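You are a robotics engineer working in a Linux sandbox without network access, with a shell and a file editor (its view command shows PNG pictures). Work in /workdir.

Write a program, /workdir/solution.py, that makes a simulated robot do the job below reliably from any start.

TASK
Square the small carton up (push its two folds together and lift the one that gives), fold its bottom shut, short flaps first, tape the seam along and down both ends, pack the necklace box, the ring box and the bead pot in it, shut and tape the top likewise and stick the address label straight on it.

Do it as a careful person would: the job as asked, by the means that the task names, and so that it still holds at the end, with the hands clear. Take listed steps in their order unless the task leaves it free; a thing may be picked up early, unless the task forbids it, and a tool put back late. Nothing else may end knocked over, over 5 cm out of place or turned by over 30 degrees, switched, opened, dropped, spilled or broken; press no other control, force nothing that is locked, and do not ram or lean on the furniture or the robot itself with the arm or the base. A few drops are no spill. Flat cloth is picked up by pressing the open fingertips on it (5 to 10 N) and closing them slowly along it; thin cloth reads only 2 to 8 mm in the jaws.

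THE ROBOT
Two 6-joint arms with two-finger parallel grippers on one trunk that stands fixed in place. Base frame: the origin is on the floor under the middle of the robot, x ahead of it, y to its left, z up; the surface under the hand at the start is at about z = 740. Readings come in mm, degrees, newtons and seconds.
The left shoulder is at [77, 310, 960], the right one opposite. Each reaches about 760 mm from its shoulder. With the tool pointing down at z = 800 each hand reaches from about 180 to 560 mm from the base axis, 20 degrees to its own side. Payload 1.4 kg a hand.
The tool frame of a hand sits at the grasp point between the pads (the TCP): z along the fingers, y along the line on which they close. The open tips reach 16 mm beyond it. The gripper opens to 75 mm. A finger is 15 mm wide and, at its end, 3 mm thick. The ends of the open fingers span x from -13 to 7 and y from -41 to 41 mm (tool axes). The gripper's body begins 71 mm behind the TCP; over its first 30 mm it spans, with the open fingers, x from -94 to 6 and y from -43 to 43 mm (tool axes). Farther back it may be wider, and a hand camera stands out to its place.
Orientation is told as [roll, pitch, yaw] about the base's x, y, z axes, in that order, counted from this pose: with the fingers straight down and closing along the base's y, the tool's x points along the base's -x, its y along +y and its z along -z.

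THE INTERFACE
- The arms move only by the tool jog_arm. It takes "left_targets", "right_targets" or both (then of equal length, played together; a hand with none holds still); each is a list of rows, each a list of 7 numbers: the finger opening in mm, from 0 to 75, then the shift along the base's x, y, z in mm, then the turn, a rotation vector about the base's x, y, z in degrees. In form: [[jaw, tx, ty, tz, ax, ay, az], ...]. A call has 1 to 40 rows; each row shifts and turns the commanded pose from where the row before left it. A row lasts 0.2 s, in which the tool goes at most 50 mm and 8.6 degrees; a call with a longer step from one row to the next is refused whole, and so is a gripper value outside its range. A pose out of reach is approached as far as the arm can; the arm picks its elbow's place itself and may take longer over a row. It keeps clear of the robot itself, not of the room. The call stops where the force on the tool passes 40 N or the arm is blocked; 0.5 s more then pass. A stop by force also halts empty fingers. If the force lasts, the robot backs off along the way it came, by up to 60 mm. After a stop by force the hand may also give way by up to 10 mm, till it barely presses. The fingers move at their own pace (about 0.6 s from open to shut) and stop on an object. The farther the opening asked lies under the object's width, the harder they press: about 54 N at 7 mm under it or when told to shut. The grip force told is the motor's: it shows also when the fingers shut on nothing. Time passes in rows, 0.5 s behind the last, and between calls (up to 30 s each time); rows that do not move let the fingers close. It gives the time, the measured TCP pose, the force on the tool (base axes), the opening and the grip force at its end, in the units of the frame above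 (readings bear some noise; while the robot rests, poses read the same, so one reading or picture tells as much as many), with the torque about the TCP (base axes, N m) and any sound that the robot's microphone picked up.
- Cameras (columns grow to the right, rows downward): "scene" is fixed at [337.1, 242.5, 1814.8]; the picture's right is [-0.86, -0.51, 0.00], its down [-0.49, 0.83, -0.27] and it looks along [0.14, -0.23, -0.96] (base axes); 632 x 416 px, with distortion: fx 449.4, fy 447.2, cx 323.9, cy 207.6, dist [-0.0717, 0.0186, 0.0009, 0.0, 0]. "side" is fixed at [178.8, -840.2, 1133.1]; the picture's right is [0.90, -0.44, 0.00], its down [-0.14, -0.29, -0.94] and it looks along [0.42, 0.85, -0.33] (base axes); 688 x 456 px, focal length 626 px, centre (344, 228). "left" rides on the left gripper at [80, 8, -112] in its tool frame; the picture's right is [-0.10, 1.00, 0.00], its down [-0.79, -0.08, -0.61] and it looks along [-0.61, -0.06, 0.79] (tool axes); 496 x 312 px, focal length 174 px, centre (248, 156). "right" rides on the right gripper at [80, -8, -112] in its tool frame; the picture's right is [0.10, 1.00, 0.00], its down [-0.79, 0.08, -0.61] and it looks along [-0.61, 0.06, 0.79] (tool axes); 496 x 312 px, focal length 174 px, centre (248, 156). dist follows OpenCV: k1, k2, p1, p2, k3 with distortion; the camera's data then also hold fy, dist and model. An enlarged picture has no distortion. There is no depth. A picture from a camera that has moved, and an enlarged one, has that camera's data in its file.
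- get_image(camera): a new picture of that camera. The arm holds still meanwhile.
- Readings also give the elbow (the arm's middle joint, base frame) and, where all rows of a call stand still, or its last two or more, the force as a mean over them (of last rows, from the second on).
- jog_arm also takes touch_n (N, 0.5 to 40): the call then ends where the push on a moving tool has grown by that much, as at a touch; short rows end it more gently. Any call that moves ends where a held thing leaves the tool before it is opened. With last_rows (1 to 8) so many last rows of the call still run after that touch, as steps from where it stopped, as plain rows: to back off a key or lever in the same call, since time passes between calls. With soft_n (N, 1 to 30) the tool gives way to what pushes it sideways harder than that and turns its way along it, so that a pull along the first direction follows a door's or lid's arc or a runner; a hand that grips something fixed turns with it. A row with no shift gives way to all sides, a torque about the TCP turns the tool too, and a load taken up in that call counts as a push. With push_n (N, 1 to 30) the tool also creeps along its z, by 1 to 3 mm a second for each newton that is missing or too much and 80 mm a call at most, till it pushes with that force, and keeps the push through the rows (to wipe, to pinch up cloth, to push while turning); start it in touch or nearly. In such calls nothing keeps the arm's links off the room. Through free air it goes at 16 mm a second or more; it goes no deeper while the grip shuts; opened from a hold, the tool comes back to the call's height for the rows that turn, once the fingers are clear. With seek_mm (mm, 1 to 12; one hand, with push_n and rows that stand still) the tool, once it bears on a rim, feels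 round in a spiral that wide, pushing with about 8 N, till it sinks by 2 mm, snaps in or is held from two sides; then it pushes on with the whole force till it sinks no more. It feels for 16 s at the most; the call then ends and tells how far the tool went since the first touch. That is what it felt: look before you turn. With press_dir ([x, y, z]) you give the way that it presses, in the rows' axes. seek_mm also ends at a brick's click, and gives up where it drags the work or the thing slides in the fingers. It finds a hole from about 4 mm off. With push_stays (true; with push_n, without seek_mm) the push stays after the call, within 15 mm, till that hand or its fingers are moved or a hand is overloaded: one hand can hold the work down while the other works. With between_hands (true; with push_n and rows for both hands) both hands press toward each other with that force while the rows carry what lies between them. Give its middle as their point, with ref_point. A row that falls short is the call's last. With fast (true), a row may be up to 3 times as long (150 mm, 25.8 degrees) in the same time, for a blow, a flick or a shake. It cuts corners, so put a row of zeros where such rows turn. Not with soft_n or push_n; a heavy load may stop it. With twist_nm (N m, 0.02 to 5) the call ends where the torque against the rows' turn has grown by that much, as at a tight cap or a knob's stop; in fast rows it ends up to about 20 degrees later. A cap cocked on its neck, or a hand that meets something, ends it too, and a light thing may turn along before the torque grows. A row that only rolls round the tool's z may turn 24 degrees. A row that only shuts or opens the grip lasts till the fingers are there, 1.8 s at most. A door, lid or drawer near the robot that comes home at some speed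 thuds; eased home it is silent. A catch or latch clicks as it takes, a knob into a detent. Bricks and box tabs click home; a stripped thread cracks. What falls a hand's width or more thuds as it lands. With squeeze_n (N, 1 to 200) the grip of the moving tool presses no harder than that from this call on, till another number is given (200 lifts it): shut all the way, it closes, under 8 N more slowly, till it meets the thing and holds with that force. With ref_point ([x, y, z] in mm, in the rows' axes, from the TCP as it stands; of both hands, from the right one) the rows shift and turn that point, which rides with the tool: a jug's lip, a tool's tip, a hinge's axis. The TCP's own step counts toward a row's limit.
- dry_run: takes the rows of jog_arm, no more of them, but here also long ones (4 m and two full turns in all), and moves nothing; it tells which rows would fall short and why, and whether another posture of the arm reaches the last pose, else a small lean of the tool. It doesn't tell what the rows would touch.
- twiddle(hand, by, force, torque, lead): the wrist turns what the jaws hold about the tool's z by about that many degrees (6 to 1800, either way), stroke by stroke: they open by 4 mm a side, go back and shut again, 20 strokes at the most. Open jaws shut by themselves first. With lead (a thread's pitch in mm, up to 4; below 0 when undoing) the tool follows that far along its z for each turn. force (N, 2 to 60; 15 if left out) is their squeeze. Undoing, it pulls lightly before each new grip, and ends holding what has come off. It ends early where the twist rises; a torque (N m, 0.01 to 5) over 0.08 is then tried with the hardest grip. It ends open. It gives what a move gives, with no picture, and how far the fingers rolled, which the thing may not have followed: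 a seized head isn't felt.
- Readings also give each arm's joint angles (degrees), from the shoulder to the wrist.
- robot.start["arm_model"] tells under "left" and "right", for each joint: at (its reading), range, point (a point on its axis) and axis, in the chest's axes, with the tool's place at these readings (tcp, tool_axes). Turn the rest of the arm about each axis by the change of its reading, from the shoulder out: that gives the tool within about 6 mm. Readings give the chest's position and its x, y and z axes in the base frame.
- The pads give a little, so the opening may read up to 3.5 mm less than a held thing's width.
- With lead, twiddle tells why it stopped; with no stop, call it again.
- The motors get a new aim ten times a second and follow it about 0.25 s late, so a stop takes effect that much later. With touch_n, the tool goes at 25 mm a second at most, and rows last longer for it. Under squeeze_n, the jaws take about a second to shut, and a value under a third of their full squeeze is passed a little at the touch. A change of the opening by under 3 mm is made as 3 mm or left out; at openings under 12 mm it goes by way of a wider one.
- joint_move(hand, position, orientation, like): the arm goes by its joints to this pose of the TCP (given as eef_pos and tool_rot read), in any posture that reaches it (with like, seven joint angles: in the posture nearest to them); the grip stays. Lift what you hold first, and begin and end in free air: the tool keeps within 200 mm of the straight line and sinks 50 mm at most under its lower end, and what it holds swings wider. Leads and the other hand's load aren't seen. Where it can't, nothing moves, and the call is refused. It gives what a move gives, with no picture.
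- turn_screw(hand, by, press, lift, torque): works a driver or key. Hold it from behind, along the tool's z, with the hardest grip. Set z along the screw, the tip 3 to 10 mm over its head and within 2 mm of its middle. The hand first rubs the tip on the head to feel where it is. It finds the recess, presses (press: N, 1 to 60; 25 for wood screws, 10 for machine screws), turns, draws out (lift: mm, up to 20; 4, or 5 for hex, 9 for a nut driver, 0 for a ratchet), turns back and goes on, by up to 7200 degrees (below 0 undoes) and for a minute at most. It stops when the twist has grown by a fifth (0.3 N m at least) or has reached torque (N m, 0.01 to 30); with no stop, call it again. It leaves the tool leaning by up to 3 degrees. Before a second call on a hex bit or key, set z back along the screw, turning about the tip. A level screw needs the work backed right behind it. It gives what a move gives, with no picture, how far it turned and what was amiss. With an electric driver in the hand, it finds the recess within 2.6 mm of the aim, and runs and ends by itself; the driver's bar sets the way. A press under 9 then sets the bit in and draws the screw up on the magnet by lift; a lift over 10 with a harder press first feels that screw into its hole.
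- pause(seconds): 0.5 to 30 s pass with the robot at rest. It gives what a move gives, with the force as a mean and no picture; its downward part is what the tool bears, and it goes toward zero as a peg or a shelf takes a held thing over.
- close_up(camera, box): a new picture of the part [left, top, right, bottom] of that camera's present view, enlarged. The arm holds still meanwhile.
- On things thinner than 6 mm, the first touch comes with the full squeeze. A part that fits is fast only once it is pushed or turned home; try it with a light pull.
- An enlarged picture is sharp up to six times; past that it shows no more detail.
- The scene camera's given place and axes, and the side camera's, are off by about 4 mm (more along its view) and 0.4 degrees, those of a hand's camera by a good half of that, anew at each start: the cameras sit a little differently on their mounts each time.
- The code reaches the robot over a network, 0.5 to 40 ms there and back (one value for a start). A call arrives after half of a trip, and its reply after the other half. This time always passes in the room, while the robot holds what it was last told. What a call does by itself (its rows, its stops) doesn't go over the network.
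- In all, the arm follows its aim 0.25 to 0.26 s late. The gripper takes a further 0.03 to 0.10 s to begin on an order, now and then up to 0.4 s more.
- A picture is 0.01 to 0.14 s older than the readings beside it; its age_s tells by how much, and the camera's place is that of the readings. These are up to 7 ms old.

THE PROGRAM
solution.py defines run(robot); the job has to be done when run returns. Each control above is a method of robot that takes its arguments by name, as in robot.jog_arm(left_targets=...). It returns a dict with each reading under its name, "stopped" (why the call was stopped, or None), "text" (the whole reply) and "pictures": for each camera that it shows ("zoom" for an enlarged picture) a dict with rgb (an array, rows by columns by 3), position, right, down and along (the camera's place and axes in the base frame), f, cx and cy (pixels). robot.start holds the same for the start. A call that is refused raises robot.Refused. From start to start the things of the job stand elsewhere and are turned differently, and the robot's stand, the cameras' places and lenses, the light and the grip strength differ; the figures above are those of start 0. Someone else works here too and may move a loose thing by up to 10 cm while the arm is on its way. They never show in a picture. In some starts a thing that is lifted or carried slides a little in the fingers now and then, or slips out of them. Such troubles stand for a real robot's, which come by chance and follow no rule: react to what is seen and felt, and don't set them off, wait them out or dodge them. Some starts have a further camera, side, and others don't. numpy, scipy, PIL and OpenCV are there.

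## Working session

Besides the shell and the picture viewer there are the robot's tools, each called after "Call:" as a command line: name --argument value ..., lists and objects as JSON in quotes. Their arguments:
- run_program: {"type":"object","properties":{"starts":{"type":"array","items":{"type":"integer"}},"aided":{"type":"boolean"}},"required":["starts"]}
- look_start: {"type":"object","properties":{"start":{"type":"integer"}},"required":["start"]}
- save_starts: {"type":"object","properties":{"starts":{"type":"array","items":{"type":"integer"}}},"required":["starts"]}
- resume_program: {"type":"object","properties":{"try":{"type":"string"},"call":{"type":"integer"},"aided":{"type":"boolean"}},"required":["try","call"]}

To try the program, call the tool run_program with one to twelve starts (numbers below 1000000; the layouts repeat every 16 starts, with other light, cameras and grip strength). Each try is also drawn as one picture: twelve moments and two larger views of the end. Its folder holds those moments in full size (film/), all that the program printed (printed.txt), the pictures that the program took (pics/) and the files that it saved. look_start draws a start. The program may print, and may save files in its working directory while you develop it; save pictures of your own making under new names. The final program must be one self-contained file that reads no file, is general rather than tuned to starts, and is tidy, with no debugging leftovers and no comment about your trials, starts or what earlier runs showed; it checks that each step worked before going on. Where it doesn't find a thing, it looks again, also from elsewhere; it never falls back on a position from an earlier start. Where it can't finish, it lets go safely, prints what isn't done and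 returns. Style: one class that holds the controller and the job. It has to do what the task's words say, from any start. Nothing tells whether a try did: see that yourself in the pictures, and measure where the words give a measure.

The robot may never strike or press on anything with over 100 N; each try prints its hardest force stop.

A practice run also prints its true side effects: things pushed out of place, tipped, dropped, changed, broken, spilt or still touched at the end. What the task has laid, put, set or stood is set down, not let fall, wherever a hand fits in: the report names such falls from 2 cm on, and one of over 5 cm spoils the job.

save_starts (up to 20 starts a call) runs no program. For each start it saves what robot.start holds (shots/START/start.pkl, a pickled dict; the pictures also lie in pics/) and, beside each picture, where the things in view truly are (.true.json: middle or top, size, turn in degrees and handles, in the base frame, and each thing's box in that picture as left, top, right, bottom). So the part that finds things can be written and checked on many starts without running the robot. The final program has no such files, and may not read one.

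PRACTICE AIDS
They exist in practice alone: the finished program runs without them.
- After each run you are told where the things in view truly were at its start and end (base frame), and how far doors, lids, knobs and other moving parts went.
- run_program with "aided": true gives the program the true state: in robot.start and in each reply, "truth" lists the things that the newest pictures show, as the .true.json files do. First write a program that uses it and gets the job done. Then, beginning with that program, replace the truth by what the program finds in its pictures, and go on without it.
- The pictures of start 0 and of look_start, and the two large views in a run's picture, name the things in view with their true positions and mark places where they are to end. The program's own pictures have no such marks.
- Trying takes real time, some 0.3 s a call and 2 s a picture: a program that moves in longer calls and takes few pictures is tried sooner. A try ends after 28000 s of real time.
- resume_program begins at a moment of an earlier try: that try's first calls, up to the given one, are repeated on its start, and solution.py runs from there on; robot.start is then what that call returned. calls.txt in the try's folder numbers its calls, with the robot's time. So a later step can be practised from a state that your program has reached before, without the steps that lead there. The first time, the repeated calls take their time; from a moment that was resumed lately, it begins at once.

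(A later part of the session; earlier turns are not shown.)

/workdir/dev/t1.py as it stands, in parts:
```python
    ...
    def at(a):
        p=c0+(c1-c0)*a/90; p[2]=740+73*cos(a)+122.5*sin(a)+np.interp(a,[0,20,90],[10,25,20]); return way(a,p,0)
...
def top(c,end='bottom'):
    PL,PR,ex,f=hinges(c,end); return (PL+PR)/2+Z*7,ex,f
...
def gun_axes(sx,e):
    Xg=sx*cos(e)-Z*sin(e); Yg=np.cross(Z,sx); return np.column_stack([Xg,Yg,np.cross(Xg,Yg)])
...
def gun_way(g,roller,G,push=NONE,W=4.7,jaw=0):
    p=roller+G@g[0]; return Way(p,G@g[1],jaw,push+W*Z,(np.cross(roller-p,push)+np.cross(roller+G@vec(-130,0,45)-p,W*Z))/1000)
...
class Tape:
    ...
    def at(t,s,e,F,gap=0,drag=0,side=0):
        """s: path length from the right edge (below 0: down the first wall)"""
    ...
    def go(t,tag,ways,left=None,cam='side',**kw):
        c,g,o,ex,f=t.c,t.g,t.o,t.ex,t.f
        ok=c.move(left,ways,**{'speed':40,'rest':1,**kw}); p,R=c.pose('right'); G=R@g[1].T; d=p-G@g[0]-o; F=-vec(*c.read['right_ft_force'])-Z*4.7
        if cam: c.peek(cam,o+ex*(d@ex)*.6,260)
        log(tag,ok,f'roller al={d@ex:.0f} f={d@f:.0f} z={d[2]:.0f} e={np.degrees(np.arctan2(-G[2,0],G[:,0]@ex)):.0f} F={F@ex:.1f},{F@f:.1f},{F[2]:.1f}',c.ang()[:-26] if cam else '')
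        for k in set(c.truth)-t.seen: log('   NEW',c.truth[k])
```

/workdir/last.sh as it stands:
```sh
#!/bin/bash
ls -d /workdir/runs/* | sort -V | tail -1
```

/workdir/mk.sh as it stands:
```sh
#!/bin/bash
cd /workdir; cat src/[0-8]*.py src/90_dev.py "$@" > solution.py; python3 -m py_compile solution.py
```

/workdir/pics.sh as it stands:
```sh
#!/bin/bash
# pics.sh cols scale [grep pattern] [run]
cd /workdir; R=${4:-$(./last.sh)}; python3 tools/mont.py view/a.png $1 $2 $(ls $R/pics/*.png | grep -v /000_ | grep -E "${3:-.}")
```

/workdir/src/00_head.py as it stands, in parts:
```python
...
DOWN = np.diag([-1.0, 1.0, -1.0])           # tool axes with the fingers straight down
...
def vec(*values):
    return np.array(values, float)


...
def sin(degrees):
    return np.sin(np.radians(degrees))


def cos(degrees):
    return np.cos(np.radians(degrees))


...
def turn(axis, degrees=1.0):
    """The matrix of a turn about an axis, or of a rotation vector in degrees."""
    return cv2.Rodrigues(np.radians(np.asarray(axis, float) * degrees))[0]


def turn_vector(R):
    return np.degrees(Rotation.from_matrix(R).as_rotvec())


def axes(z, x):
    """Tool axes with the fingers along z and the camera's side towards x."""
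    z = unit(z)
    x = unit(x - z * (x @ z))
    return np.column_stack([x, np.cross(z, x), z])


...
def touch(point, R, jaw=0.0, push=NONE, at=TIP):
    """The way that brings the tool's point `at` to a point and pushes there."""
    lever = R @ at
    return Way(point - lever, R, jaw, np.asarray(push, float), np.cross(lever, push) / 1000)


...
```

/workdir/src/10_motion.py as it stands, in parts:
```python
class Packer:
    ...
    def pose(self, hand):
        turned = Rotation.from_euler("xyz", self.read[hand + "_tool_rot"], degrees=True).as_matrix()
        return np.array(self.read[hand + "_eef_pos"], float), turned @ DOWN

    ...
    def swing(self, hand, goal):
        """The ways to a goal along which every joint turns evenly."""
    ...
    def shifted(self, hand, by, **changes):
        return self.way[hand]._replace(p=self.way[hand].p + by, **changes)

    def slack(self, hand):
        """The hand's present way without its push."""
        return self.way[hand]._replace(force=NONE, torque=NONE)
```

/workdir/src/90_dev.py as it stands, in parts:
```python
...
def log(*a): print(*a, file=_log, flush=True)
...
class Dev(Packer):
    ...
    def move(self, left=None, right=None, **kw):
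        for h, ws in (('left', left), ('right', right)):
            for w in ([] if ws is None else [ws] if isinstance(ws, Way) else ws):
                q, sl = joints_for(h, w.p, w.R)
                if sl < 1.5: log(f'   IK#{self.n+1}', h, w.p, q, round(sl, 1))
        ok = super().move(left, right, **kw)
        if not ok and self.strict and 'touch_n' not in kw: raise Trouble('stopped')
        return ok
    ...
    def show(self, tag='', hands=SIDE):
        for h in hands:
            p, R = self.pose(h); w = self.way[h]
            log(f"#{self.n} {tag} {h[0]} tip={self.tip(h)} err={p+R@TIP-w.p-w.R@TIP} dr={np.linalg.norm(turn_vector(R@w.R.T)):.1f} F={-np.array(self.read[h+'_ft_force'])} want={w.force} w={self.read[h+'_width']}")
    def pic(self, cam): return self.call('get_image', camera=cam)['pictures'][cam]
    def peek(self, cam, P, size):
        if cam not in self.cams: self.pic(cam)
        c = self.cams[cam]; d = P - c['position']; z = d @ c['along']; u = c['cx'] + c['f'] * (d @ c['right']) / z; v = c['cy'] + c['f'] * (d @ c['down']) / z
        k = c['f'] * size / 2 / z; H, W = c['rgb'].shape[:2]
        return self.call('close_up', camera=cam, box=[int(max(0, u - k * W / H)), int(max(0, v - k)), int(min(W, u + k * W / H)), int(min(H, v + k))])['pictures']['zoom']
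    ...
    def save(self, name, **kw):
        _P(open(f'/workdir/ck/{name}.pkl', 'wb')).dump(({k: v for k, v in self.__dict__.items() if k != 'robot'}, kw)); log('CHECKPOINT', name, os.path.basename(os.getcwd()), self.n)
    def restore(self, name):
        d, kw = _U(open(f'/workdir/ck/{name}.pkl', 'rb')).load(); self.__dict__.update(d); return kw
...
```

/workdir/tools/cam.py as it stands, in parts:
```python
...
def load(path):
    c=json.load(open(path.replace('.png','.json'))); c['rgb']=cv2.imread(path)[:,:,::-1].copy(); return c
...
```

```bash
cd /workdir; R=$(./last.sh); echo $R; ls $R $R/pics; cat $R/log.txt; cat $R/calls.txt | tail -25; cat tools/env.py; python3 - <<'E'
import json,glob
t=json.load(open(sorted(glob.glob('shots/2/pics/*scene*.true.json'))[0]))
print(json.dumps(t)[:5000])
E
```

```text
/workdir/runs/045_start2
/workdir/runs/045_start2:
calls.txt
film
film.png
log.txt
pics
printed.txt
solution.py

/workdir/runs/045_start2/pics:
153_zoom.json
153_zoom.png
158_zoom.json
158_zoom.png
159_zoom.json
159_zoom.png
161_zoom.json
161_zoom.png
165_zoom.json
165_zoom.png
167_zoom.json
167_zoom.png
   IK#118 left [ 409.6 -178.6  988.1] [54.8 62.  13.8 66.6 95.3  6.8] -2.6
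#119 held l tip=[ 413.1 -180.9  915.5] err=[-3.3  4.9  0. ] dr=0.9 F=[  0.5  -1.3 -15.1] want=[  0.   0. -13.] w=39.2
lag=99 17
CHECKPOINT held3 045_start2 119
touch True roller al=123 f=1 z=-53 e=87 F=-2.8,-0.2,-2.0 
   !#121 heard: rip
press True roller al=118 f=2 z=-54 e=88 F=-5.4,1.0,-0.6 
lag=85 13 lag=39 11
   !#122 heard: rip
5N True roller al=118 f=4 z=-9 e=87 F=-5.2,0.2,1.0 c=[357.0, -227.0, 861.0] yaw=-46.0 tilt=90 wall=88.7 bot(lrfb)=[90.0, 90.0, 90.3, 89.0]
CHECKPOINT wall3 045_start2 123
-8 al=111 f=7 z=5
   !#125 heard: rip
-2 al=87 f=5 z=10
   !#126 heard: rip, rip
top True roller al=47 f=-5 z=9 e=93 F=-1.8,-1.5,-8.9 c=[356.0, -228.0, 861.0] yaw=-46.0 tilt=90 wall=88.7 bot(lrfb)=[90.0, 90.0, 90.3, 89.4]
CHECKPOINT tape2 045_start2 127
let go c=[356.0, -228.0, 861.0] yaw=-46.0 tilt=90 wall=88.7 bot(lrfb)=[90.0, 90.0, 90.3, 89.5] top=[0.2, -0.0, 1.8, 1.3]
#131 side l tip=[ 451.1 -139.   916.4] err=[1.2 0.7 0.9] dr=0.7 F=[  1.2  -0.6 -10.2] want=[  0.   0. -11.] w=0.0
lag=93 17
CHECKPOINT side3 045_start2 131
   !#132 heard: rip, rip
mid True roller al=12 f=-7 z=11 e=66 F=-5.1,0.2,-7.6 c=[356.0, -228.0, 861.0] yaw=-46.0 tilt=90 wall=88.7 bot(lrfb)=[90.0, 90.0, 90.3, 89.5]
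   !#134 heard: snap
end True roller al=-96 f=0 z=9 e=39 F=-1.6,1.1,-6.3 c=[361.0, -224.0, 861.0] yaw=-46.0 tilt=90 wall=88.7 bot(lrfb)=[90.0, 90.0, 90.3, 89.5]
CHECKPOINT end3 045_start2 135
111 161.5 s jog_arm
112 161.6 s get_image
113 163.7 s jog_arm
114 163.8 s get_image
115 165.6 s jog_arm
116 173.0 s jog_arm
117 174.6 s jog_arm
118 178.2 s jog_arm
119 182.8 s jog_arm
120 185.3 s jog_arm
121 187.0 s jog_arm
122 189.1 s jog_arm
123 189.2 s close_up
124 190.3 s jog_arm
125 191.5 s jog_arm
126 194.0 s jog_arm
127 194.1 s close_up
128 194.1 s close_up
129 196.9 s jog_arm
130 196.9 s close_up
131 200.9 s jog_arm
132 205.5 s jog_arm
133 205.5 s close_up
134 210.9 s jog_arm
135 210.9 s close_up
import glob
src=''.join(open(f).read() for f in sorted(glob.glob('/workdir/src/[0-8]*.py')))
exec(src)
np.set_printoptions(precision=1, suppress=True, linewidth=170)
{"time_s": 0.0, "things": [{"name": "small carton", "centre": [438.0, -122.0, 742.0], "size": [200.0, 101.0, 4.0], "yaw": -90.0, "tilt": 0, "foot_top_z": [740.0, 743.0]}, {"name": "necklace box", "centre": [497.0, 101.0, 753.0], "size": [140.0, 44.0, 26.0], "yaw": 110.0, "tilt": 0, "foot_top_z": [740.0, 766.0], "box": [379, 264, 442, 310]}, {"name": "small carton inside", "top": [394.0, -122.0, 813.0], "size": [188.0, 128.0], "yaw": -90.0}, {"name": "ring box", "centre": [560.0, 265.0, 758.0], "size": [50.0, 50.0, 36.0], "yaw": 19.0, "tilt": 0, "foot_top_z": [740.0, 776.0], "box": [424, 343, 457, 376]}, {"name": "bead pot", "centre": [370.0, 194.0, 767.0], "size": [48.0, 48.0, 55.0], "yaw": -110.0, "tilt": 0, "foot_top_z": [740.0, 795.0], "box": [463, 268, 490, 291]}, {"name": "address label", "centre": [660.0, 131.0, 815.0], "size": [60.0, 90.0, 0.0], "yaw": -120.0, "tilt": 0, "foot_top_z": [814.0, 816.0], "box": [346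, 326, 393, 363]}, {"name": "small carton left bottom flap", "centre": [356.0, -91.0, 748.0], "handles": [[329.0, -114.0, 749.0]], "moves": "turns", "axis": [-0.01, -1.0, 0.03], "pivot": [392.0, -92.0, 748.0], "now": 0.0, "shut_open": [90.0, 0.0], "box": [367, 164, 424, 220]}, {"name": "small carton front bottom flap", "centre": [352.0, -122.0, 742.0], "handles": [[325.0, -89.0, 742.0]], "moves": "turns", "axis": [0.01, 1.0, 0.0], "pivot": [388.0, -122.0, 742.0], "now": 0.0, "shut_open": [90.0, 0.0], "box": [367, 162, 425, 215]}, {"name": "small carton left wall", "centre": [439.0, -92.0, 748.0], "moves": "turns", "axis": [-1.0, 0.01, 0.0], "pivot": [438.0, -162.0, 749.0], "now": 2.0, "shut_open": [90.0, 0.0], "box": [338, 180, 404, 247]}, {"name": "small carton back bottom flap", "centre": [351.0, -261.0, 751.0], "handles": [[323.0, -294.0, 751.0]], "moves": "turns", "axis": [-0.01, -1.0, 0.0], "pivot": [387.0, -262.0, 751.0], "now": 0.0, "shut_open": [90.0, 0.0], "box": [316, 109, 387, 179]}, {"name": "small carton right bottom flap", "centre": [355.0, -292.0, 744.0], "handles": [[328.0, -269.0, 743.0]], "moves": "turns", "axis": [0.01, 1.0, -0.03], "pivot": [390.0, -292.0, 744.0], "now": -0.0, "shut_open": [90.0, 0.0]}, {"name": "small carton back wall", "centre": [437.0, -262.0, 751.0], "moves": "turns", "axis": [-1.0, 0.01, 0.0], "pivot": [436.0, -362.0, 749.0], "now": 178.0, "shut_open": [90.0, 0.0], "box": [285, 124, 368, 206]}, {"name": "small carton left top flap", "centre": [521.0, -93.0, 748.0], "handles": [[548.0, -93.0, 748.0]], "moves": "turns", "axis": [0.01, 1.0, -0.03], "pivot": [485.0, -93.0, 748.0], "now": 0.0, "shut_open": [90.0, 0.0], "box": [317, 205, 375, 265]}, {"name": "small carton right wall", "centre": [437.0, -293.0, 744.0], "moves": "turns",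 "axis": [-1.0, 0.01, 0.0], "pivot": [438.0, -222.0, 743.0], "now": 2.0, "shut_open": [90.0, 0.0]}, {"name": "small carton front top flap", "centre": [525.0, -123.0, 742.0], "handles": [[552.0, -123.0, 742.0]], "moves": "turns", "axis": [-0.01, -1.0, 0.0], "pivot": [489.0, -123.0, 742.0], "now": 0.0, "shut_open": [90.0, 0.0], "box": [301, 205, 369, 266]}, {"name": "small carton back top flap", "centre": [524.0, -263.0, 751.0], "handles": [[551.0, -263.0, 751.0]], "moves": "turns", "axis": [0.01, 1.0, 0.0], "pivot": [488.0, -263.0, 751.0], "now": 0.0, "shut_open": [90.0, 0.0], "box": [264, 150, 336, 223]}]}
```

Call:
look_start --start 2

```text
time_s: 0.0
left_eef_pos: [257.4, 465.8, 1009.0]
left_tool_rot: [1.2, 0.1, 0.1]
left_ft_force: [0.0, -0.6, 0.4]
left_moment: [0.0, 0.0, -0.03]
left_width: 75.0
left_grip_force: 0.1
left_joint angles: [-33.9, 4.2, 0.0, 93.7, 81.5, 91.0, -33.9]
left_elbow: [93.0, 322.1, 1222.9]
right_eef_pos: [310.7, -122.1, 955.6]
right_tool_rot: [0.6, -0.2, 0.1]
right_ft_force: [-0.4, 0.0, -0.1]
right_moment: [-0.01, 0.01, 0.02]
right_width: 75.0
right_grip_force: 0.0
right_joint angles: [30.9, 15.5, 0.0, 92.4, 71.6, 89.6, 30.9]
right_elbow: [137.8, -252.9, 1214.0]
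chest position: [0.1, -0.0, 960.1]
chest axes: [[1.0, -0.0002, 0.0], [0.0002, 1.0, 0.0], [0.0, 0.0, 1.0]]
pictures: runs/046_start2/pics/000_scene.png, runs/046_start2/pics/000_right.png, runs/046_start2/pics/000_left.png, runs/046_start2/pics/000_side.png
```

View /workdir/runs/046_start2/pics/000_scene.png

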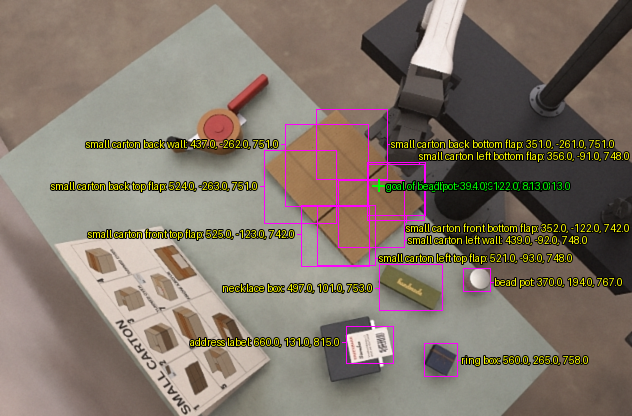

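View /workdir/runs/046_start2/pics/000_side.png

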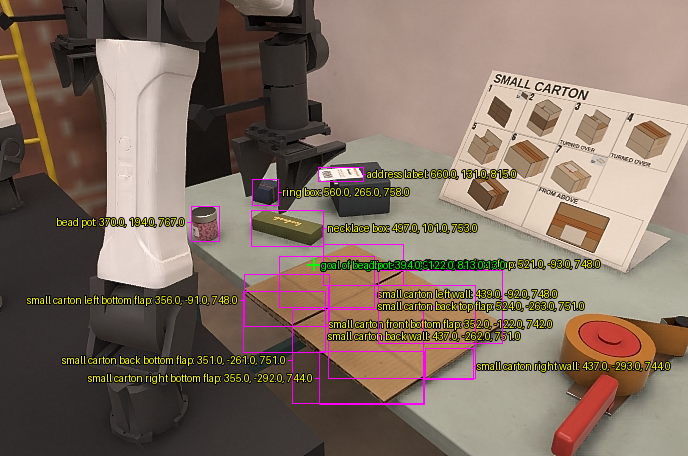

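```bash
cd /workdir; ./pics.sh 3 0.8 . runs/045_start2; cat tools/mont.py
```

```text
import sys, cv2, numpy as np
def mont(files, out, cols=2, scale=1.0, labels=None):
    ims=[cv2.imread(f) if isinstance(f,str) else f for f in files]
    ims=[cv2.resize(i,None,fx=scale,fy=scale,interpolation=cv2.INTER_CUBIC if scale>1 else cv2.INTER_AREA) for i in ims]
    h=max(i.shape[0] for i in ims); w=max(i.shape[1] for i in ims)
    rows=(len(ims)+cols-1)//cols
    M=np.zeros((rows*h,cols*w,3),np.uint8)
    for k,i in enumerate(ims):
        r,c=divmod(k,cols); M[r*h:r*h+i.shape[0],c*w:c*w+i.shape[1]]=i
        lab=labels[k] if labels else ('/'.join(files[k].split('/')[-3:]) if isinstance(files[k],str) else str(k))
        cv2.putText(M,lab,(c*w+3,r*h+12),0,0.4,(0,255,255),1)
    cv2.imwrite(out,M)
if __name__=='__main__':
    mont(sys.argv[4:],sys.argv[1],int(sys.argv[2]),float(sys.argv[3]))
```

View /workdir/view/a.png

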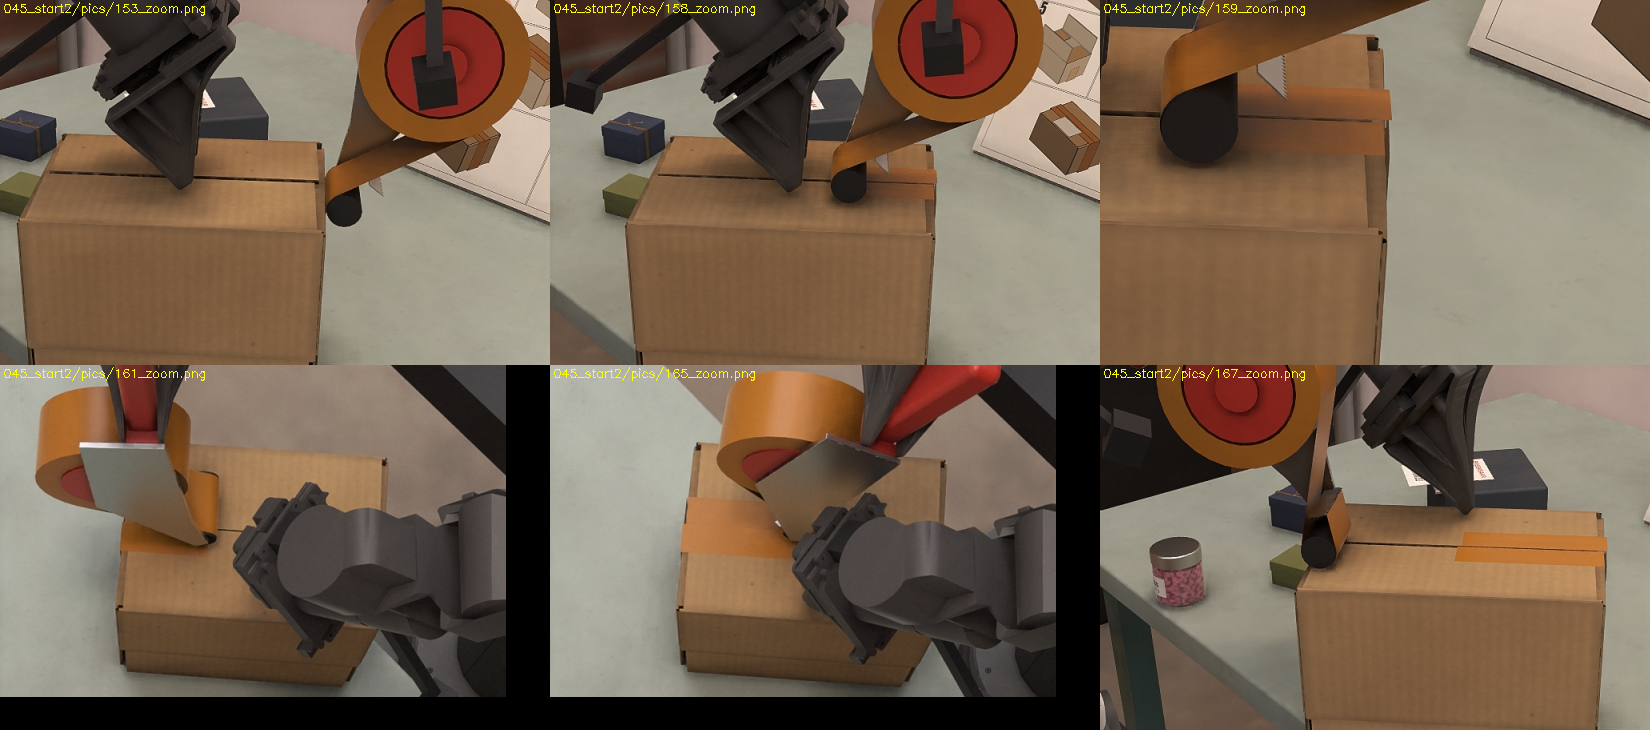

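```bash
cd /workdir; cat > dev/e19.py <<'E'
def run(robot):
    c=Dev(robot); g=c.restore('tape2')['g']; o,ex,f=top(c); t=Tape(c,g,o,ex); at,go=t.at,t.go
    R=axes(-Z*cos(38)+ex*sin(38),-ex); w=lambda al,h,jaw,F=0,H=0:touch(o+ex*al+Z*h,R,jaw,-Z*F+ex*H); A=10
    lag=lambda h:f"lag={np.linalg.norm(c.asked[h][0]-c.pose(h)[0]):.0f} {np.linalg.norm(turn_vector(c.asked[h][1]@c.pose(h)[1].T)):.0f}"
    RL=axes(turn(Z,-30)@(-Z*cos(48)+ex*sin(48)),-Z); u=lambda h,F=0,H=0,out=0:touch(o+ex*10+f*(52+out)+Z*h,RL,0,-Z*F+ex*H)
    c.move([w(A,0,40),w(A,25,40),u(25,out=50)],speed=100)
    go('mid',[at(120,65,8,0,2)],cam='scene')
    go('mid2',[at(175,50,8,0,2)],cam='side'); c.save('mid4',g=g)
    c.move([u(25),u(5),u(0,11)],speed=40,rest=1); c.show('side',['left']); log(lag('left')); c.peek('scene',o,300)
    go('end',[at(215,36,7,0,2)],cam='side'); c.save('end4',g=g)
    for s,F in ((226,5),(232,4),(238,4),(245,4),(255,4),(275,4),(295,4)):
        go(s,[at(s,36,F,0,2)],u(0,11,-F*np.clip((s-226)/19,0,1)*.7),cam='side' if s in (245,295) else None)
    c.save('down4',g=g)
    for e in (45,55,65): go(e,[at(297,e,3,0,2)],cam='side' if e==65 else None)
    go('off',[at(297,65,0,30)]); c.pic('scene')
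E
./mk.sh dev/t1.py dev/e19.py
```

```text
(no output)
```

Call:
resume_program --try "045_start2" --call 127 --aided true

```text
start 2: the program ran to its end; ended at 230 s after 25 calls; force stops 0; side effects: order carton back bottom is still touched; order gun is still touched; picture: runs/047_start2/film.png
truly, at the start (base frame, mm): small carton middle [438.0, -122.0, 742.0], turned -90.0 degrees; necklace box middle [497.0, 101.0, 753.0], turned 110.0 degrees; small carton inside top [394.0, -122.0, 813.0], turned -90.0 degrees; ring box middle [560.0, 265.0, 758.0], turned 19.0 degrees; bead pot middle [370.0, 194.0, 767.0], turned -110.0 degrees; address label middle [660.0, 131.0, 815.0], turned -120.0 degrees; small carton left bottom flap middle [356.0, -91.0, 748.0], turned to 0.0 degrees (shut 90.0, open 0.0); small carton front bottom flap middle [352.0, -122.0, 742.0], turned to 0.0 degrees (shut 90.0, open 0.0); small carton left wall middle [439.0, -92.0, 748.0], turned to 2.0 degrees (shut 90.0, open 0.0); small carton back bottom flap middle [351.0, -261.0, 751.0], turned to 0.0 degrees (shut 90.0, open 0.0); small carton right bottom flap middle [355.0, -292.0, 744.0], turned to -0.0 degrees (shut 90.0, open 0.0); small carton back wall middle [437.0, -262.0, 751.0], turned to 178.0 degrees (shut 90.0, open 0.0); small carton left top flap middle [521.0, -93.0, 748.0], turned to 0.0 degrees (shut 90.0, open 0.0); small carton right wall middle [437.0, -293.0, 744.0], turned to 2.0 degrees (shut 90.0, open 0.0); small carton front top flap middle [525.0, -123.0, 742.0], turned to 0.0 degrees (shut 90.0, open 0.0); small carton back top flap middle [524.0, -263.0, 751.0], turned to 0.0 degrees (shut 90.0, open 0.0)
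truly, at the end (base frame, mm): small carton middle [357.0, -228.0, 861.0], turned -46.0 degrees; necklace box middle [497.0, 101.0, 753.0], turned 110.0 degrees; small carton inside top [408.0, -178.0, 906.0], turned -46.0 degrees; ring box middle [560.0, 265.0, 758.0], turned 19.0 degrees; bead pot middle [370.0, 194.0, 767.0], turned -110.0 degrees; address label middle [660.0, 131.0, 815.0], turned -120.0 degrees; small carton back bottom flap middle [436.0, -155.0, 912.0], turned to 89.5 degrees (shut 90.0, open 0.0); small carton back wall middle [462.0, -130.0, 861.0], turned to 91.3 degrees (shut 90.0, open 0.0); red tape gun middle [293.0, -67.0, 1013.0], turned -50.0 degrees; small carton left bottom flap middle [363.0, -132.0, 908.0], turned to 89.9 degrees (shut 90.0, open 0.0); small carton right bottom flap middle [456.0, -226.0, 908.0], turned to 89.9 degrees (shut 90.0, open 0.0); small carton front bottom flap middle [383.0, -204.0, 912.0], turned to 90.3 degrees (shut 90.0, open 0.0); small carton left wall middle [338.0, -106.0, 861.0], turned to 88.7 degrees (shut 90.0, open 0.0); small carton right wall middle [481.0, -252.0, 861.0], turned to 88.7 degrees (shut 90.0, open 0.0); small carton back top flap middle [461.0, -131.0, 775.0], turned to 1.5 degrees (shut 90.0, open 0.0); small carton left top flap middle [339.0, -106.0, 779.0], turned to 0.2 degrees (shut 90.0, open 0.0)
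truly, parts that move: small carton left bottom flap turns from 90 (shut) to 0 (open) degrees: 0 at the start, 0 to 90 on the way, 89.9 at the end; small carton front bottom flap turns from 90 (shut) to 0 (open) degrees: 0 at the start, 0 to 90.3 on the way, 90.3 at the end; small carton left wall turns from 90 (shut) to 0 (open) degrees: 2 at the start, 2 to 89.3 on the way, 88.7 at the end; small carton back bottom flap turns from 90 (shut) to 0 (open) degrees: 0 at the start, 0 to 89.5 on the way, 89.5 at the end; small carton right bottom flap turns from 90 (shut) to 0 (open) degrees: -0 at the start, -0 to 90 on the way, 89.9 at the end; small carton back wall turns from 90 (shut) to 0 (open) degrees: 178 at the start, 90.7 to 178 on the way, 91.3 at the end; small carton left top flap turns from 90 (shut) to 0 (open) degrees: 0 at the start, 0 to 0.2 on the way, 0.2 at the end; small carton right wall turns from 90 (shut) to 0 (open) degrees: 2 at the start, 2 to 89.3 on the way, 88.7 at the end
```

```bash
cd /workdir; cat $(./last.sh)/log.txt; ./pics.sh 3 0.8
```

```text
   !#129 heard: rip, rip
mid True roller al=-17 f=6 z=12 e=68 F=-1.1,-0.6,-8.9 c=[356.0, -228.0, 861.0] yaw=-46.0 tilt=90 wall=88.7 bot(lrfb)=[90.0, 90.0, 90.3, 89.5]
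   !#131 heard: rip, rip
mid2 True roller al=-71 f=9 z=12 e=53 F=-1.7,-0.0,-9.7 c=[352.0, -227.0, 862.0] yaw=-46.0 tilt=89 wall=88.7 bot(lrfb)=[90.0, 90.0, 90.3, 89.5]
CHECKPOINT mid4 047_start2 132
   !#133 heard: rip
#133 side l tip=[ 456. -150.  917.] err=[ 2.8 -0.1  2. ] dr=0.5 F=[  0.3   0.2 -12.1] want=[  0.   0. -11.] w=0.0
lag=97 17
   !#135 heard: rip
end True roller al=-133 f=8 z=-19 e=44 F=0.5,-0.2,-1.0 c=[357.0, -229.0, 861.0] yaw=-46.0 tilt=90 wall=88.7 bot(lrfb)=[90.0, 90.0, 90.3, 89.5]
CHECKPOINT end4 047_start2 136
226 True roller al=-137 f=6 z=-17 e=43 F=-1.2,1.6,0.4 
232 True roller al=-121 f=-3 z=-11 e=39 F=0.1,1.0,-1.0 
238 True roller al=-116 f=-5 z=-8 e=37 F=2.3,-1.2,-1.0 
245 True roller al=-114 f=-6 z=-7 e=37 F=2.5,0.2,-1.4 c=[357.0, -229.0, 861.0] yaw=-46.0 tilt=90 wall=88.7 bot(lrfb)=[89.9, 90.0, 90.3, 89.5]
255 True roller al=-114 f=-5 z=-16 e=37 F=2.0,-0.3,-1.8 
275 True roller al=-114 f=-5 z=-35 e=37 F=3.2,-0.5,-1.3 
295 True roller al=-114 f=-5 z=-55 e=37 F=4.2,-0.3,-1.1 c=[357.0, -229.0, 861.0] yaw=-46.0 tilt=90 wall=88.7 bot(lrfb)=[89.9, 89.9, 90.3, 89.5]
CHECKPOINT down4 047_start2 145
45 True roller al=-115 f=-4 z=-59 e=45 F=3.4,1.4,-0.8 
   !#147 heard: snap
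55 True roller al=-117 f=-2 z=-58 e=55 F=3.6,-0.0,-0.8 
65 True roller al=-121 f=6 z=-48 e=66 F=3.7,0.8,-1.5 c=[357.0, -228.0, 861.0] yaw=-46.0 tilt=90 wall=88.7 bot(lrfb)=[89.9, 89.9, 90.3, 89.5]
off True roller al=-148 f=2 z=-49 e=65 F=-0.3,0.7,-0.3 c=[357.0, -228.0, 861.0] yaw=-46.0 tilt=90 wall=88.7 bot(lrfb)=[89.9, 89.9, 90.3, 89.5]
```

View /workdir/view/a.png

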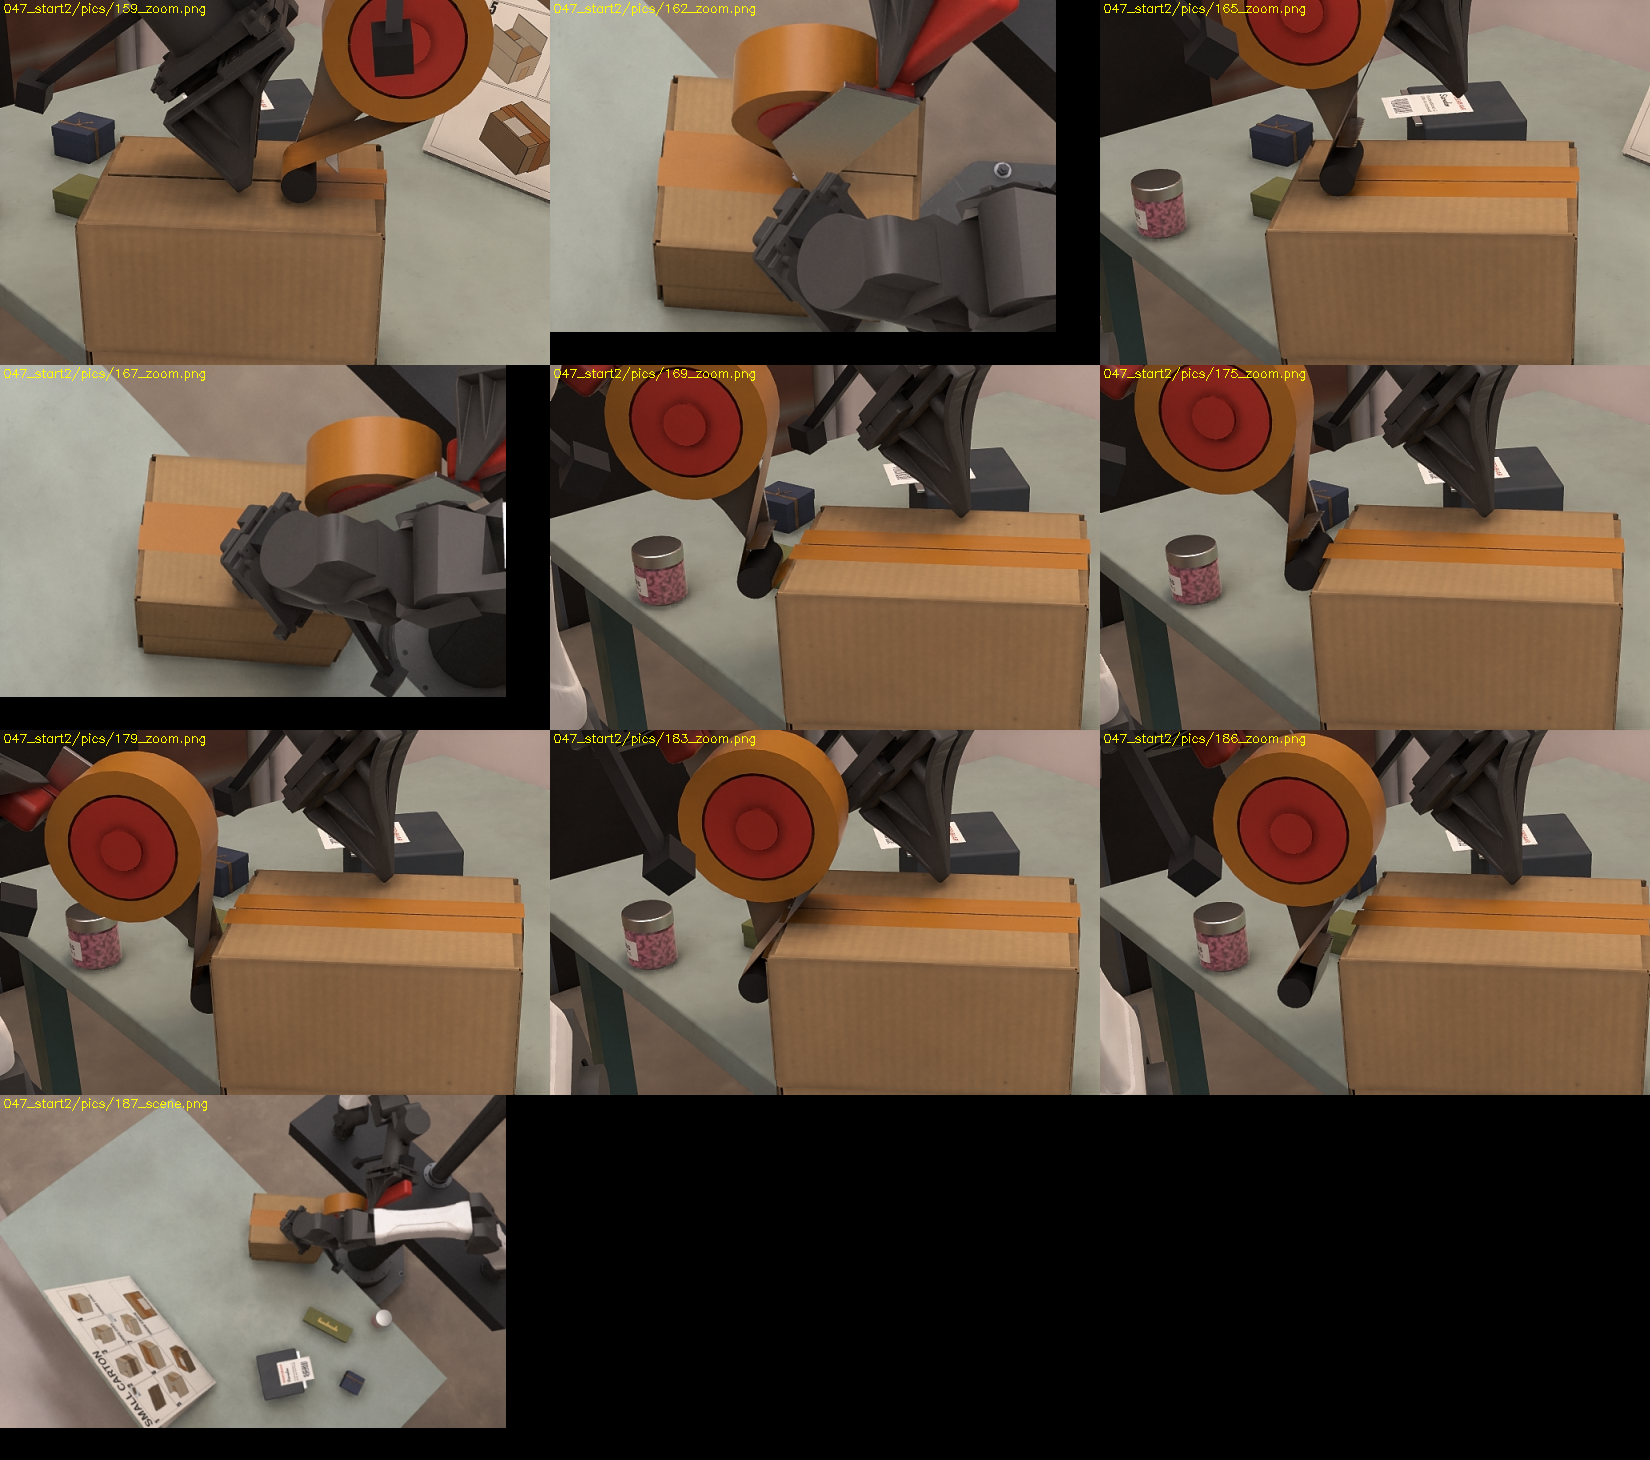

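```bash
cd /workdir; tail -3 runs/047_start2/calls.txt; cat > dev/e20.py <<'E'
def run(robot):
    c=Dev(robot); g=c.restore('down4')['g']; o,ex,f=top(c); t=Tape(c,g,o,ex); at,go=t.at,t.go
    for e in (45,55): go(e,[at(297,e,3,0,2)],cam=None)
    go('off',[at(297,55,0,30)],cam=None)
    c.move(c.slack('left')); c.move(c.shifted('left',Z*40+f*40)); c.move(c.swing('left',touch(vec(420,200,950),turn(Y,-20)@DOWN,50)))
    c.move(right=c.shifted('right',Z*110)); c.move(right=c.swing('right',gun_way(g,vec(600,-420,960),gun_axes(vec(.9,-.44,0),30))))
    c.pic('scene'); c.peek('scene',o-ex*80,200); c.save('taped',g=g)
    P=o-ex*104-Z*40
    R=axes(ex*cos(20)-Z*sin(20),Z); R=axes(-Z*cos(20)+ex*sin(20),-ex)
    c.move(c.swing('left',touch(P-ex*40+Z*40,R,75))); c.pic('left')
E
./mk.sh dev/t1.py dev/e20.py
```

```text
150 229.4 s jog_arm
151 229.5 s close_up
152 229.5 s get_image
```

Call:
resume_program --try "047_start2" --call 145 --aided true

```text
start 2: the program ran to its end; ended at 241 s after 12 calls; force stops 0; side effects: order gun is still touched; picture: runs/048_start2/film.png
truly, at the start (base frame, mm): small carton middle [438.0, -122.0, 742.0], turned -90.0 degrees; necklace box middle [497.0, 101.0, 753.0], turned 110.0 degrees; small carton inside top [394.0, -122.0, 813.0], turned -90.0 degrees; ring box middle [560.0, 265.0, 758.0], turned 19.0 degrees; bead pot middle [370.0, 194.0, 767.0], turned -110.0 degrees; address label middle [660.0, 131.0, 815.0], turned -120.0 degrees; small carton left bottom flap middle [356.0, -91.0, 748.0], turned to 0.0 degrees (shut 90.0, open 0.0); small carton front bottom flap middle [352.0, -122.0, 742.0], turned to 0.0 degrees (shut 90.0, open 0.0); small carton left wall middle [439.0, -92.0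, 748.0], turned to 2.0 degrees (shut 90.0, open 0.0); small carton back bottom flap middle [351.0, -261.0, 751.0], turned to 0.0 degrees (shut 90.0, open 0.0); small carton right bottom flap middle [355.0, -292.0, 744.0], turned to -0.0 degrees (shut 90.0, open 0.0); small carton back wall middle [437.0, -262.0, 751.0], turned to 178.0 degrees (shut 90.0, open 0.0); small carton left top flap middle [521.0, -93.0, 748.0], turned to 0.0 degrees (shut 90.0, open 0.0); small carton right wall middle [437.0, -293.0, 744.0], turned to 2.0 degrees (shut 90.0, open 0.0); small carton front top flap middle [525.0, -123.0, 742.0], turned to 0.0 degrees (shut 90.0, open 0.0); small carton back top flap middle [524.0, -263.0, 751.0], turned to 0.0 degrees (shut 90.0, open 0.0)
truly, at the end (base frame, mm): small carton middle [357.0, -229.0, 861.0], turned -46.0 degrees; necklace box middle [497.0, 101.0, 753.0], turned 110.0 degrees; small carton inside top [408.0, -179.0, 906.0], turned -46.0 degrees; ring box middle [560.0, 265.0, 758.0], turned 19.0 degrees; bead pot middle [370.0, 194.0, 767.0], turned -110.0 degrees; address label middle [660.0, 131.0, 815.0], turned -120.0 degrees; red tape gun middle [505.0, -375.0, 1071.0], turned -27.0 degrees; small carton left wall middle [338.0, -107.0, 861.0], turned to 88.7 degrees (shut 90.0, open 0.0); small carton left bottom flap middle [362.0, -133.0, 908.0], turned to 89.9 degrees (shut 90.0, open 0.0); small carton front bottom flap middle [382.0, -204.0, 912.0], turned to 90.3 degrees (shut 90.0, open 0.0); small carton back bottom flap middle [436.0, -156.0, 912.0], turned to 89.5 degrees (shut 90.0, open 0.0); small carton left top flap middle [338.0, -107.0, 779.0], turned to 0.2 degrees (shut 90.0, open 0.0); small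 carton back wall middle [461.0, -131.0, 861.0], turned to 91.3 degrees (shut 90.0, open 0.0); small carton right bottom flap middle [456.0, -227.0, 908.0], turned to 89.9 degrees (shut 90.0, open 0.0); small carton front top flap middle [357.0, -228.0, 775.0], turned to 1.8 degrees (shut 90.0, open 0.0); small carton back top flap middle [461.0, -131.0, 775.0], turned to 1.1 degrees (shut 90.0, open 0.0)
truly, parts that move: small carton left bottom flap turns from 90 (shut) to 0 (open) degrees: 0 at the start, 0 to 90 on the way, 89.9 at the end; small carton front bottom flap turns from 90 (shut) to 0 (open) degrees: 0 at the start, 0 to 90.3 on the way, 90.3 at the end; small carton left wall turns from 90 (shut) to 0 (open) degrees: 2 at the start, 2 to 88.7 on the way, 88.7 at the end; small carton back bottom flap turns from 90 (shut) to 0 (open) degrees: 0 at the start, 0 to 89.5 on the way, 89.5 at the end; small carton right bottom flap turns from 90 (shut) to 0 (open) degrees: -0 at the start, -0 to 90 on the way, 89.9 at the end; small carton back wall turns from 90 (shut) to 0 (open) degrees: 178 at the start, 91.3 to 178 on the way, 91.3 at the end; small carton left top flap turns from 90 (shut) to 0 (open) degrees: 0 at the start, 0 to 0.2 on the way, 0.2 at the end; small carton right wall turns from 90 (shut) to 0 (open) degrees: 2 at the start, 2 to 88.7 on the way, 88.7 at the end
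```

```bash
cd /workdir; cat $(./last.sh)/log.txt; python3 tools/mont.py view/a.png 3 1 $(ls $(./last.sh)/pics/*.png | tail -3)
```

```text
45 True roller al=-115 f=-4 z=-59 e=45 F=2.1,0.9,1.2 
   !#147 heard: snap
55 True roller al=-118 f=-2 z=-58 e=55 F=4.0,-0.7,0.8 
off True roller al=-146 f=2 z=-50 e=55 F=-0.5,0.2,-0.6 
CHECKPOINT taped 048_start2 155
```

View /workdir/view/a.png

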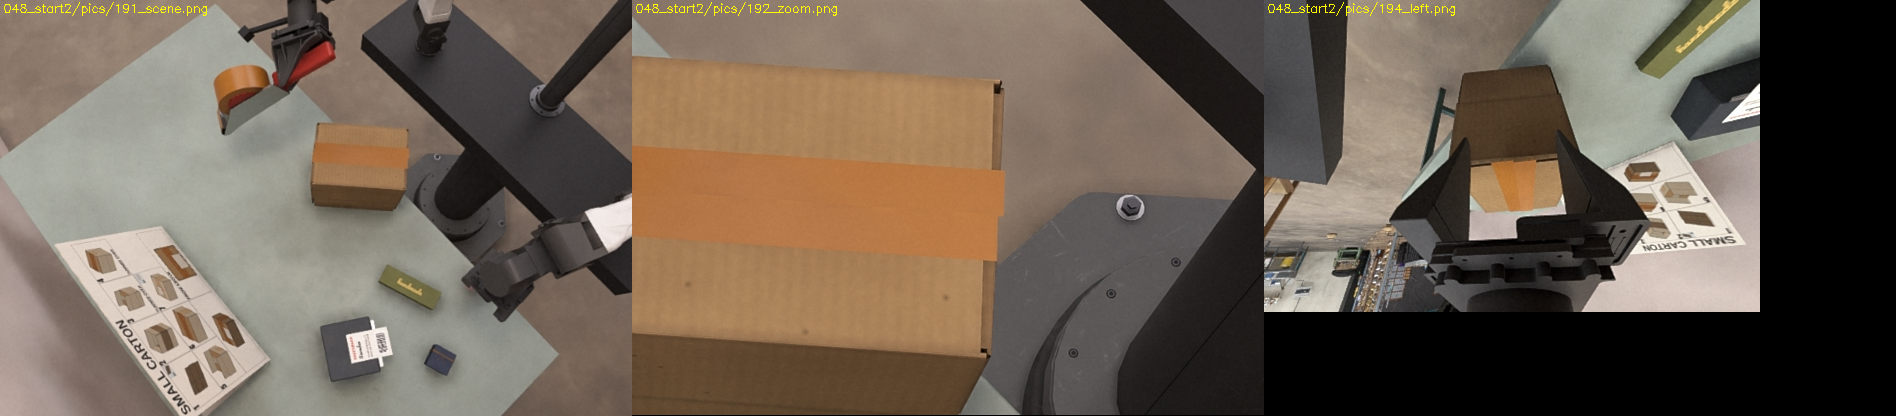

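```bash
cd /workdir; python3 - <<'E'
import cv2,numpy as np
i=cv2.imread('runs/048_start2/pics/194_left.png')[50:230,160:340]
i=cv2.resize(i,None,fx=4,fy=4,interpolation=cv2.INTER_CUBIC); i=np.clip((i/255.)**.6*255,0,255).astype('uint8')
cv2.imwrite('view/a.png',i[::-1,::-1])
E
```

```text
(no output)
```

View /workdir/view/a.png

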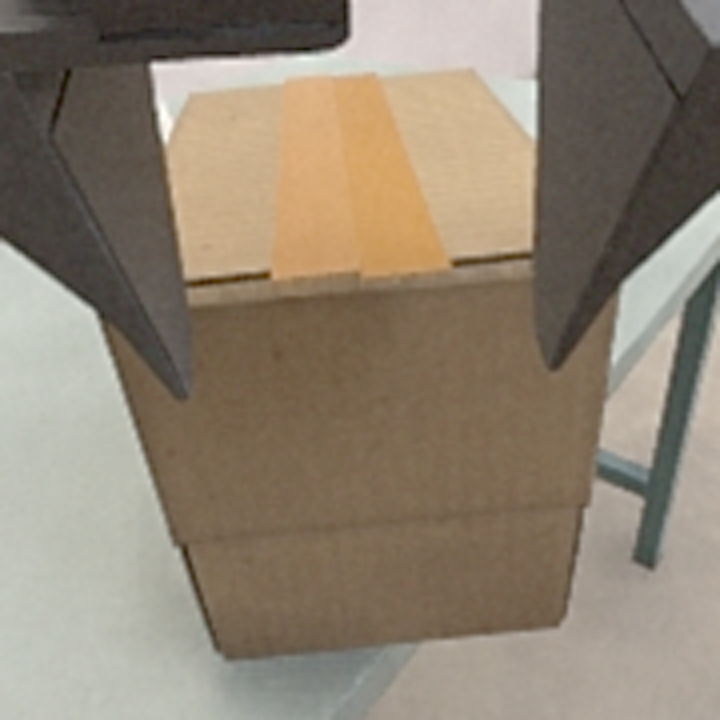

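```bash
cd /workdir; cat > dev/e21.py <<'E'
def run(robot):
    c=Dev(robot); g=c.restore('mid4')['g']; o,ex,f=top(c); t=Tape(c,g,o,ex); at,go=t.at,t.go
    RL=axes(turn(Z,-30)@(-Z*cos(48)+ex*sin(48)),-Z); u=lambda h,F=0,H=0,out=0:touch(o+ex*10+f*(52+out)+Z*h,RL,0,-Z*F+ex*H)
    def roller():
        p,R=c.pose('right'); G=R@g[1].T; d=p-G@g[0]-o; return d@ex,d@f,d[2]
    c.move([u(25),u(5),u(0,11)],speed=40,rest=1)
    go('e',[at(175,36,6,0,1.5)],cam=None)
    for s in range(181,260,5):
        go(s,[gun_way(g,o+ex*(122.5-s)+Z*12,gun_axes(ex,36),-Z*(6 if roller()[0]>-92 else 4.5)-ex*1.5)],cam=None)
        if roller()[2]<4: break
    c.peek('side',o-ex*100,150); c.save('over5',g=g)
    wall=lambda z,F,e=36,drag=1.5:gun_way(g,o-ex*115.5+Z*z,gun_axes(ex,e),ex*F-Z*drag)
    go('in',[wall(-6,1,drag=0)],cam=None)
    go('push',[wall(-6,6.5,drag=0)],u(0,11,-4),cam=None)
    for z in (-20,-40,-55): go(z,[wall(z,6.5)],cam='side' if z==-55 else None)
    for e in (45,55): go(e,[wall(-55,5,e)],cam=None)
    go('off',[wall(-55,0,55,0),at(297,55,0,30)],u(0,11),cam=None)
    c.move(c.slack('left')); c.move(c.shifted('left',Z*40+f*40)); c.move(c.swing('left',touch(vec(420,200,950),turn(Y,-20)@DOWN,50)))
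    c.move(right=c.shifted('right',Z*110)); c.move(right=c.swing('right',gun_way(g,vec(600,-420,960),gun_axes(vec(.9,-.44,0),30))))
    c.save('taped',g=g)
    P=o-ex*104-Z*40; R=axes(-Z*cos(20)+ex*sin(20),-ex)
    c.move(c.swing('left',touch(P-ex*40+Z*40,R,75))); c.pic('left'); c.peek('left',P,260)
E
./mk.sh dev/t1.py dev/e21.py
```

```text
(no output)
```

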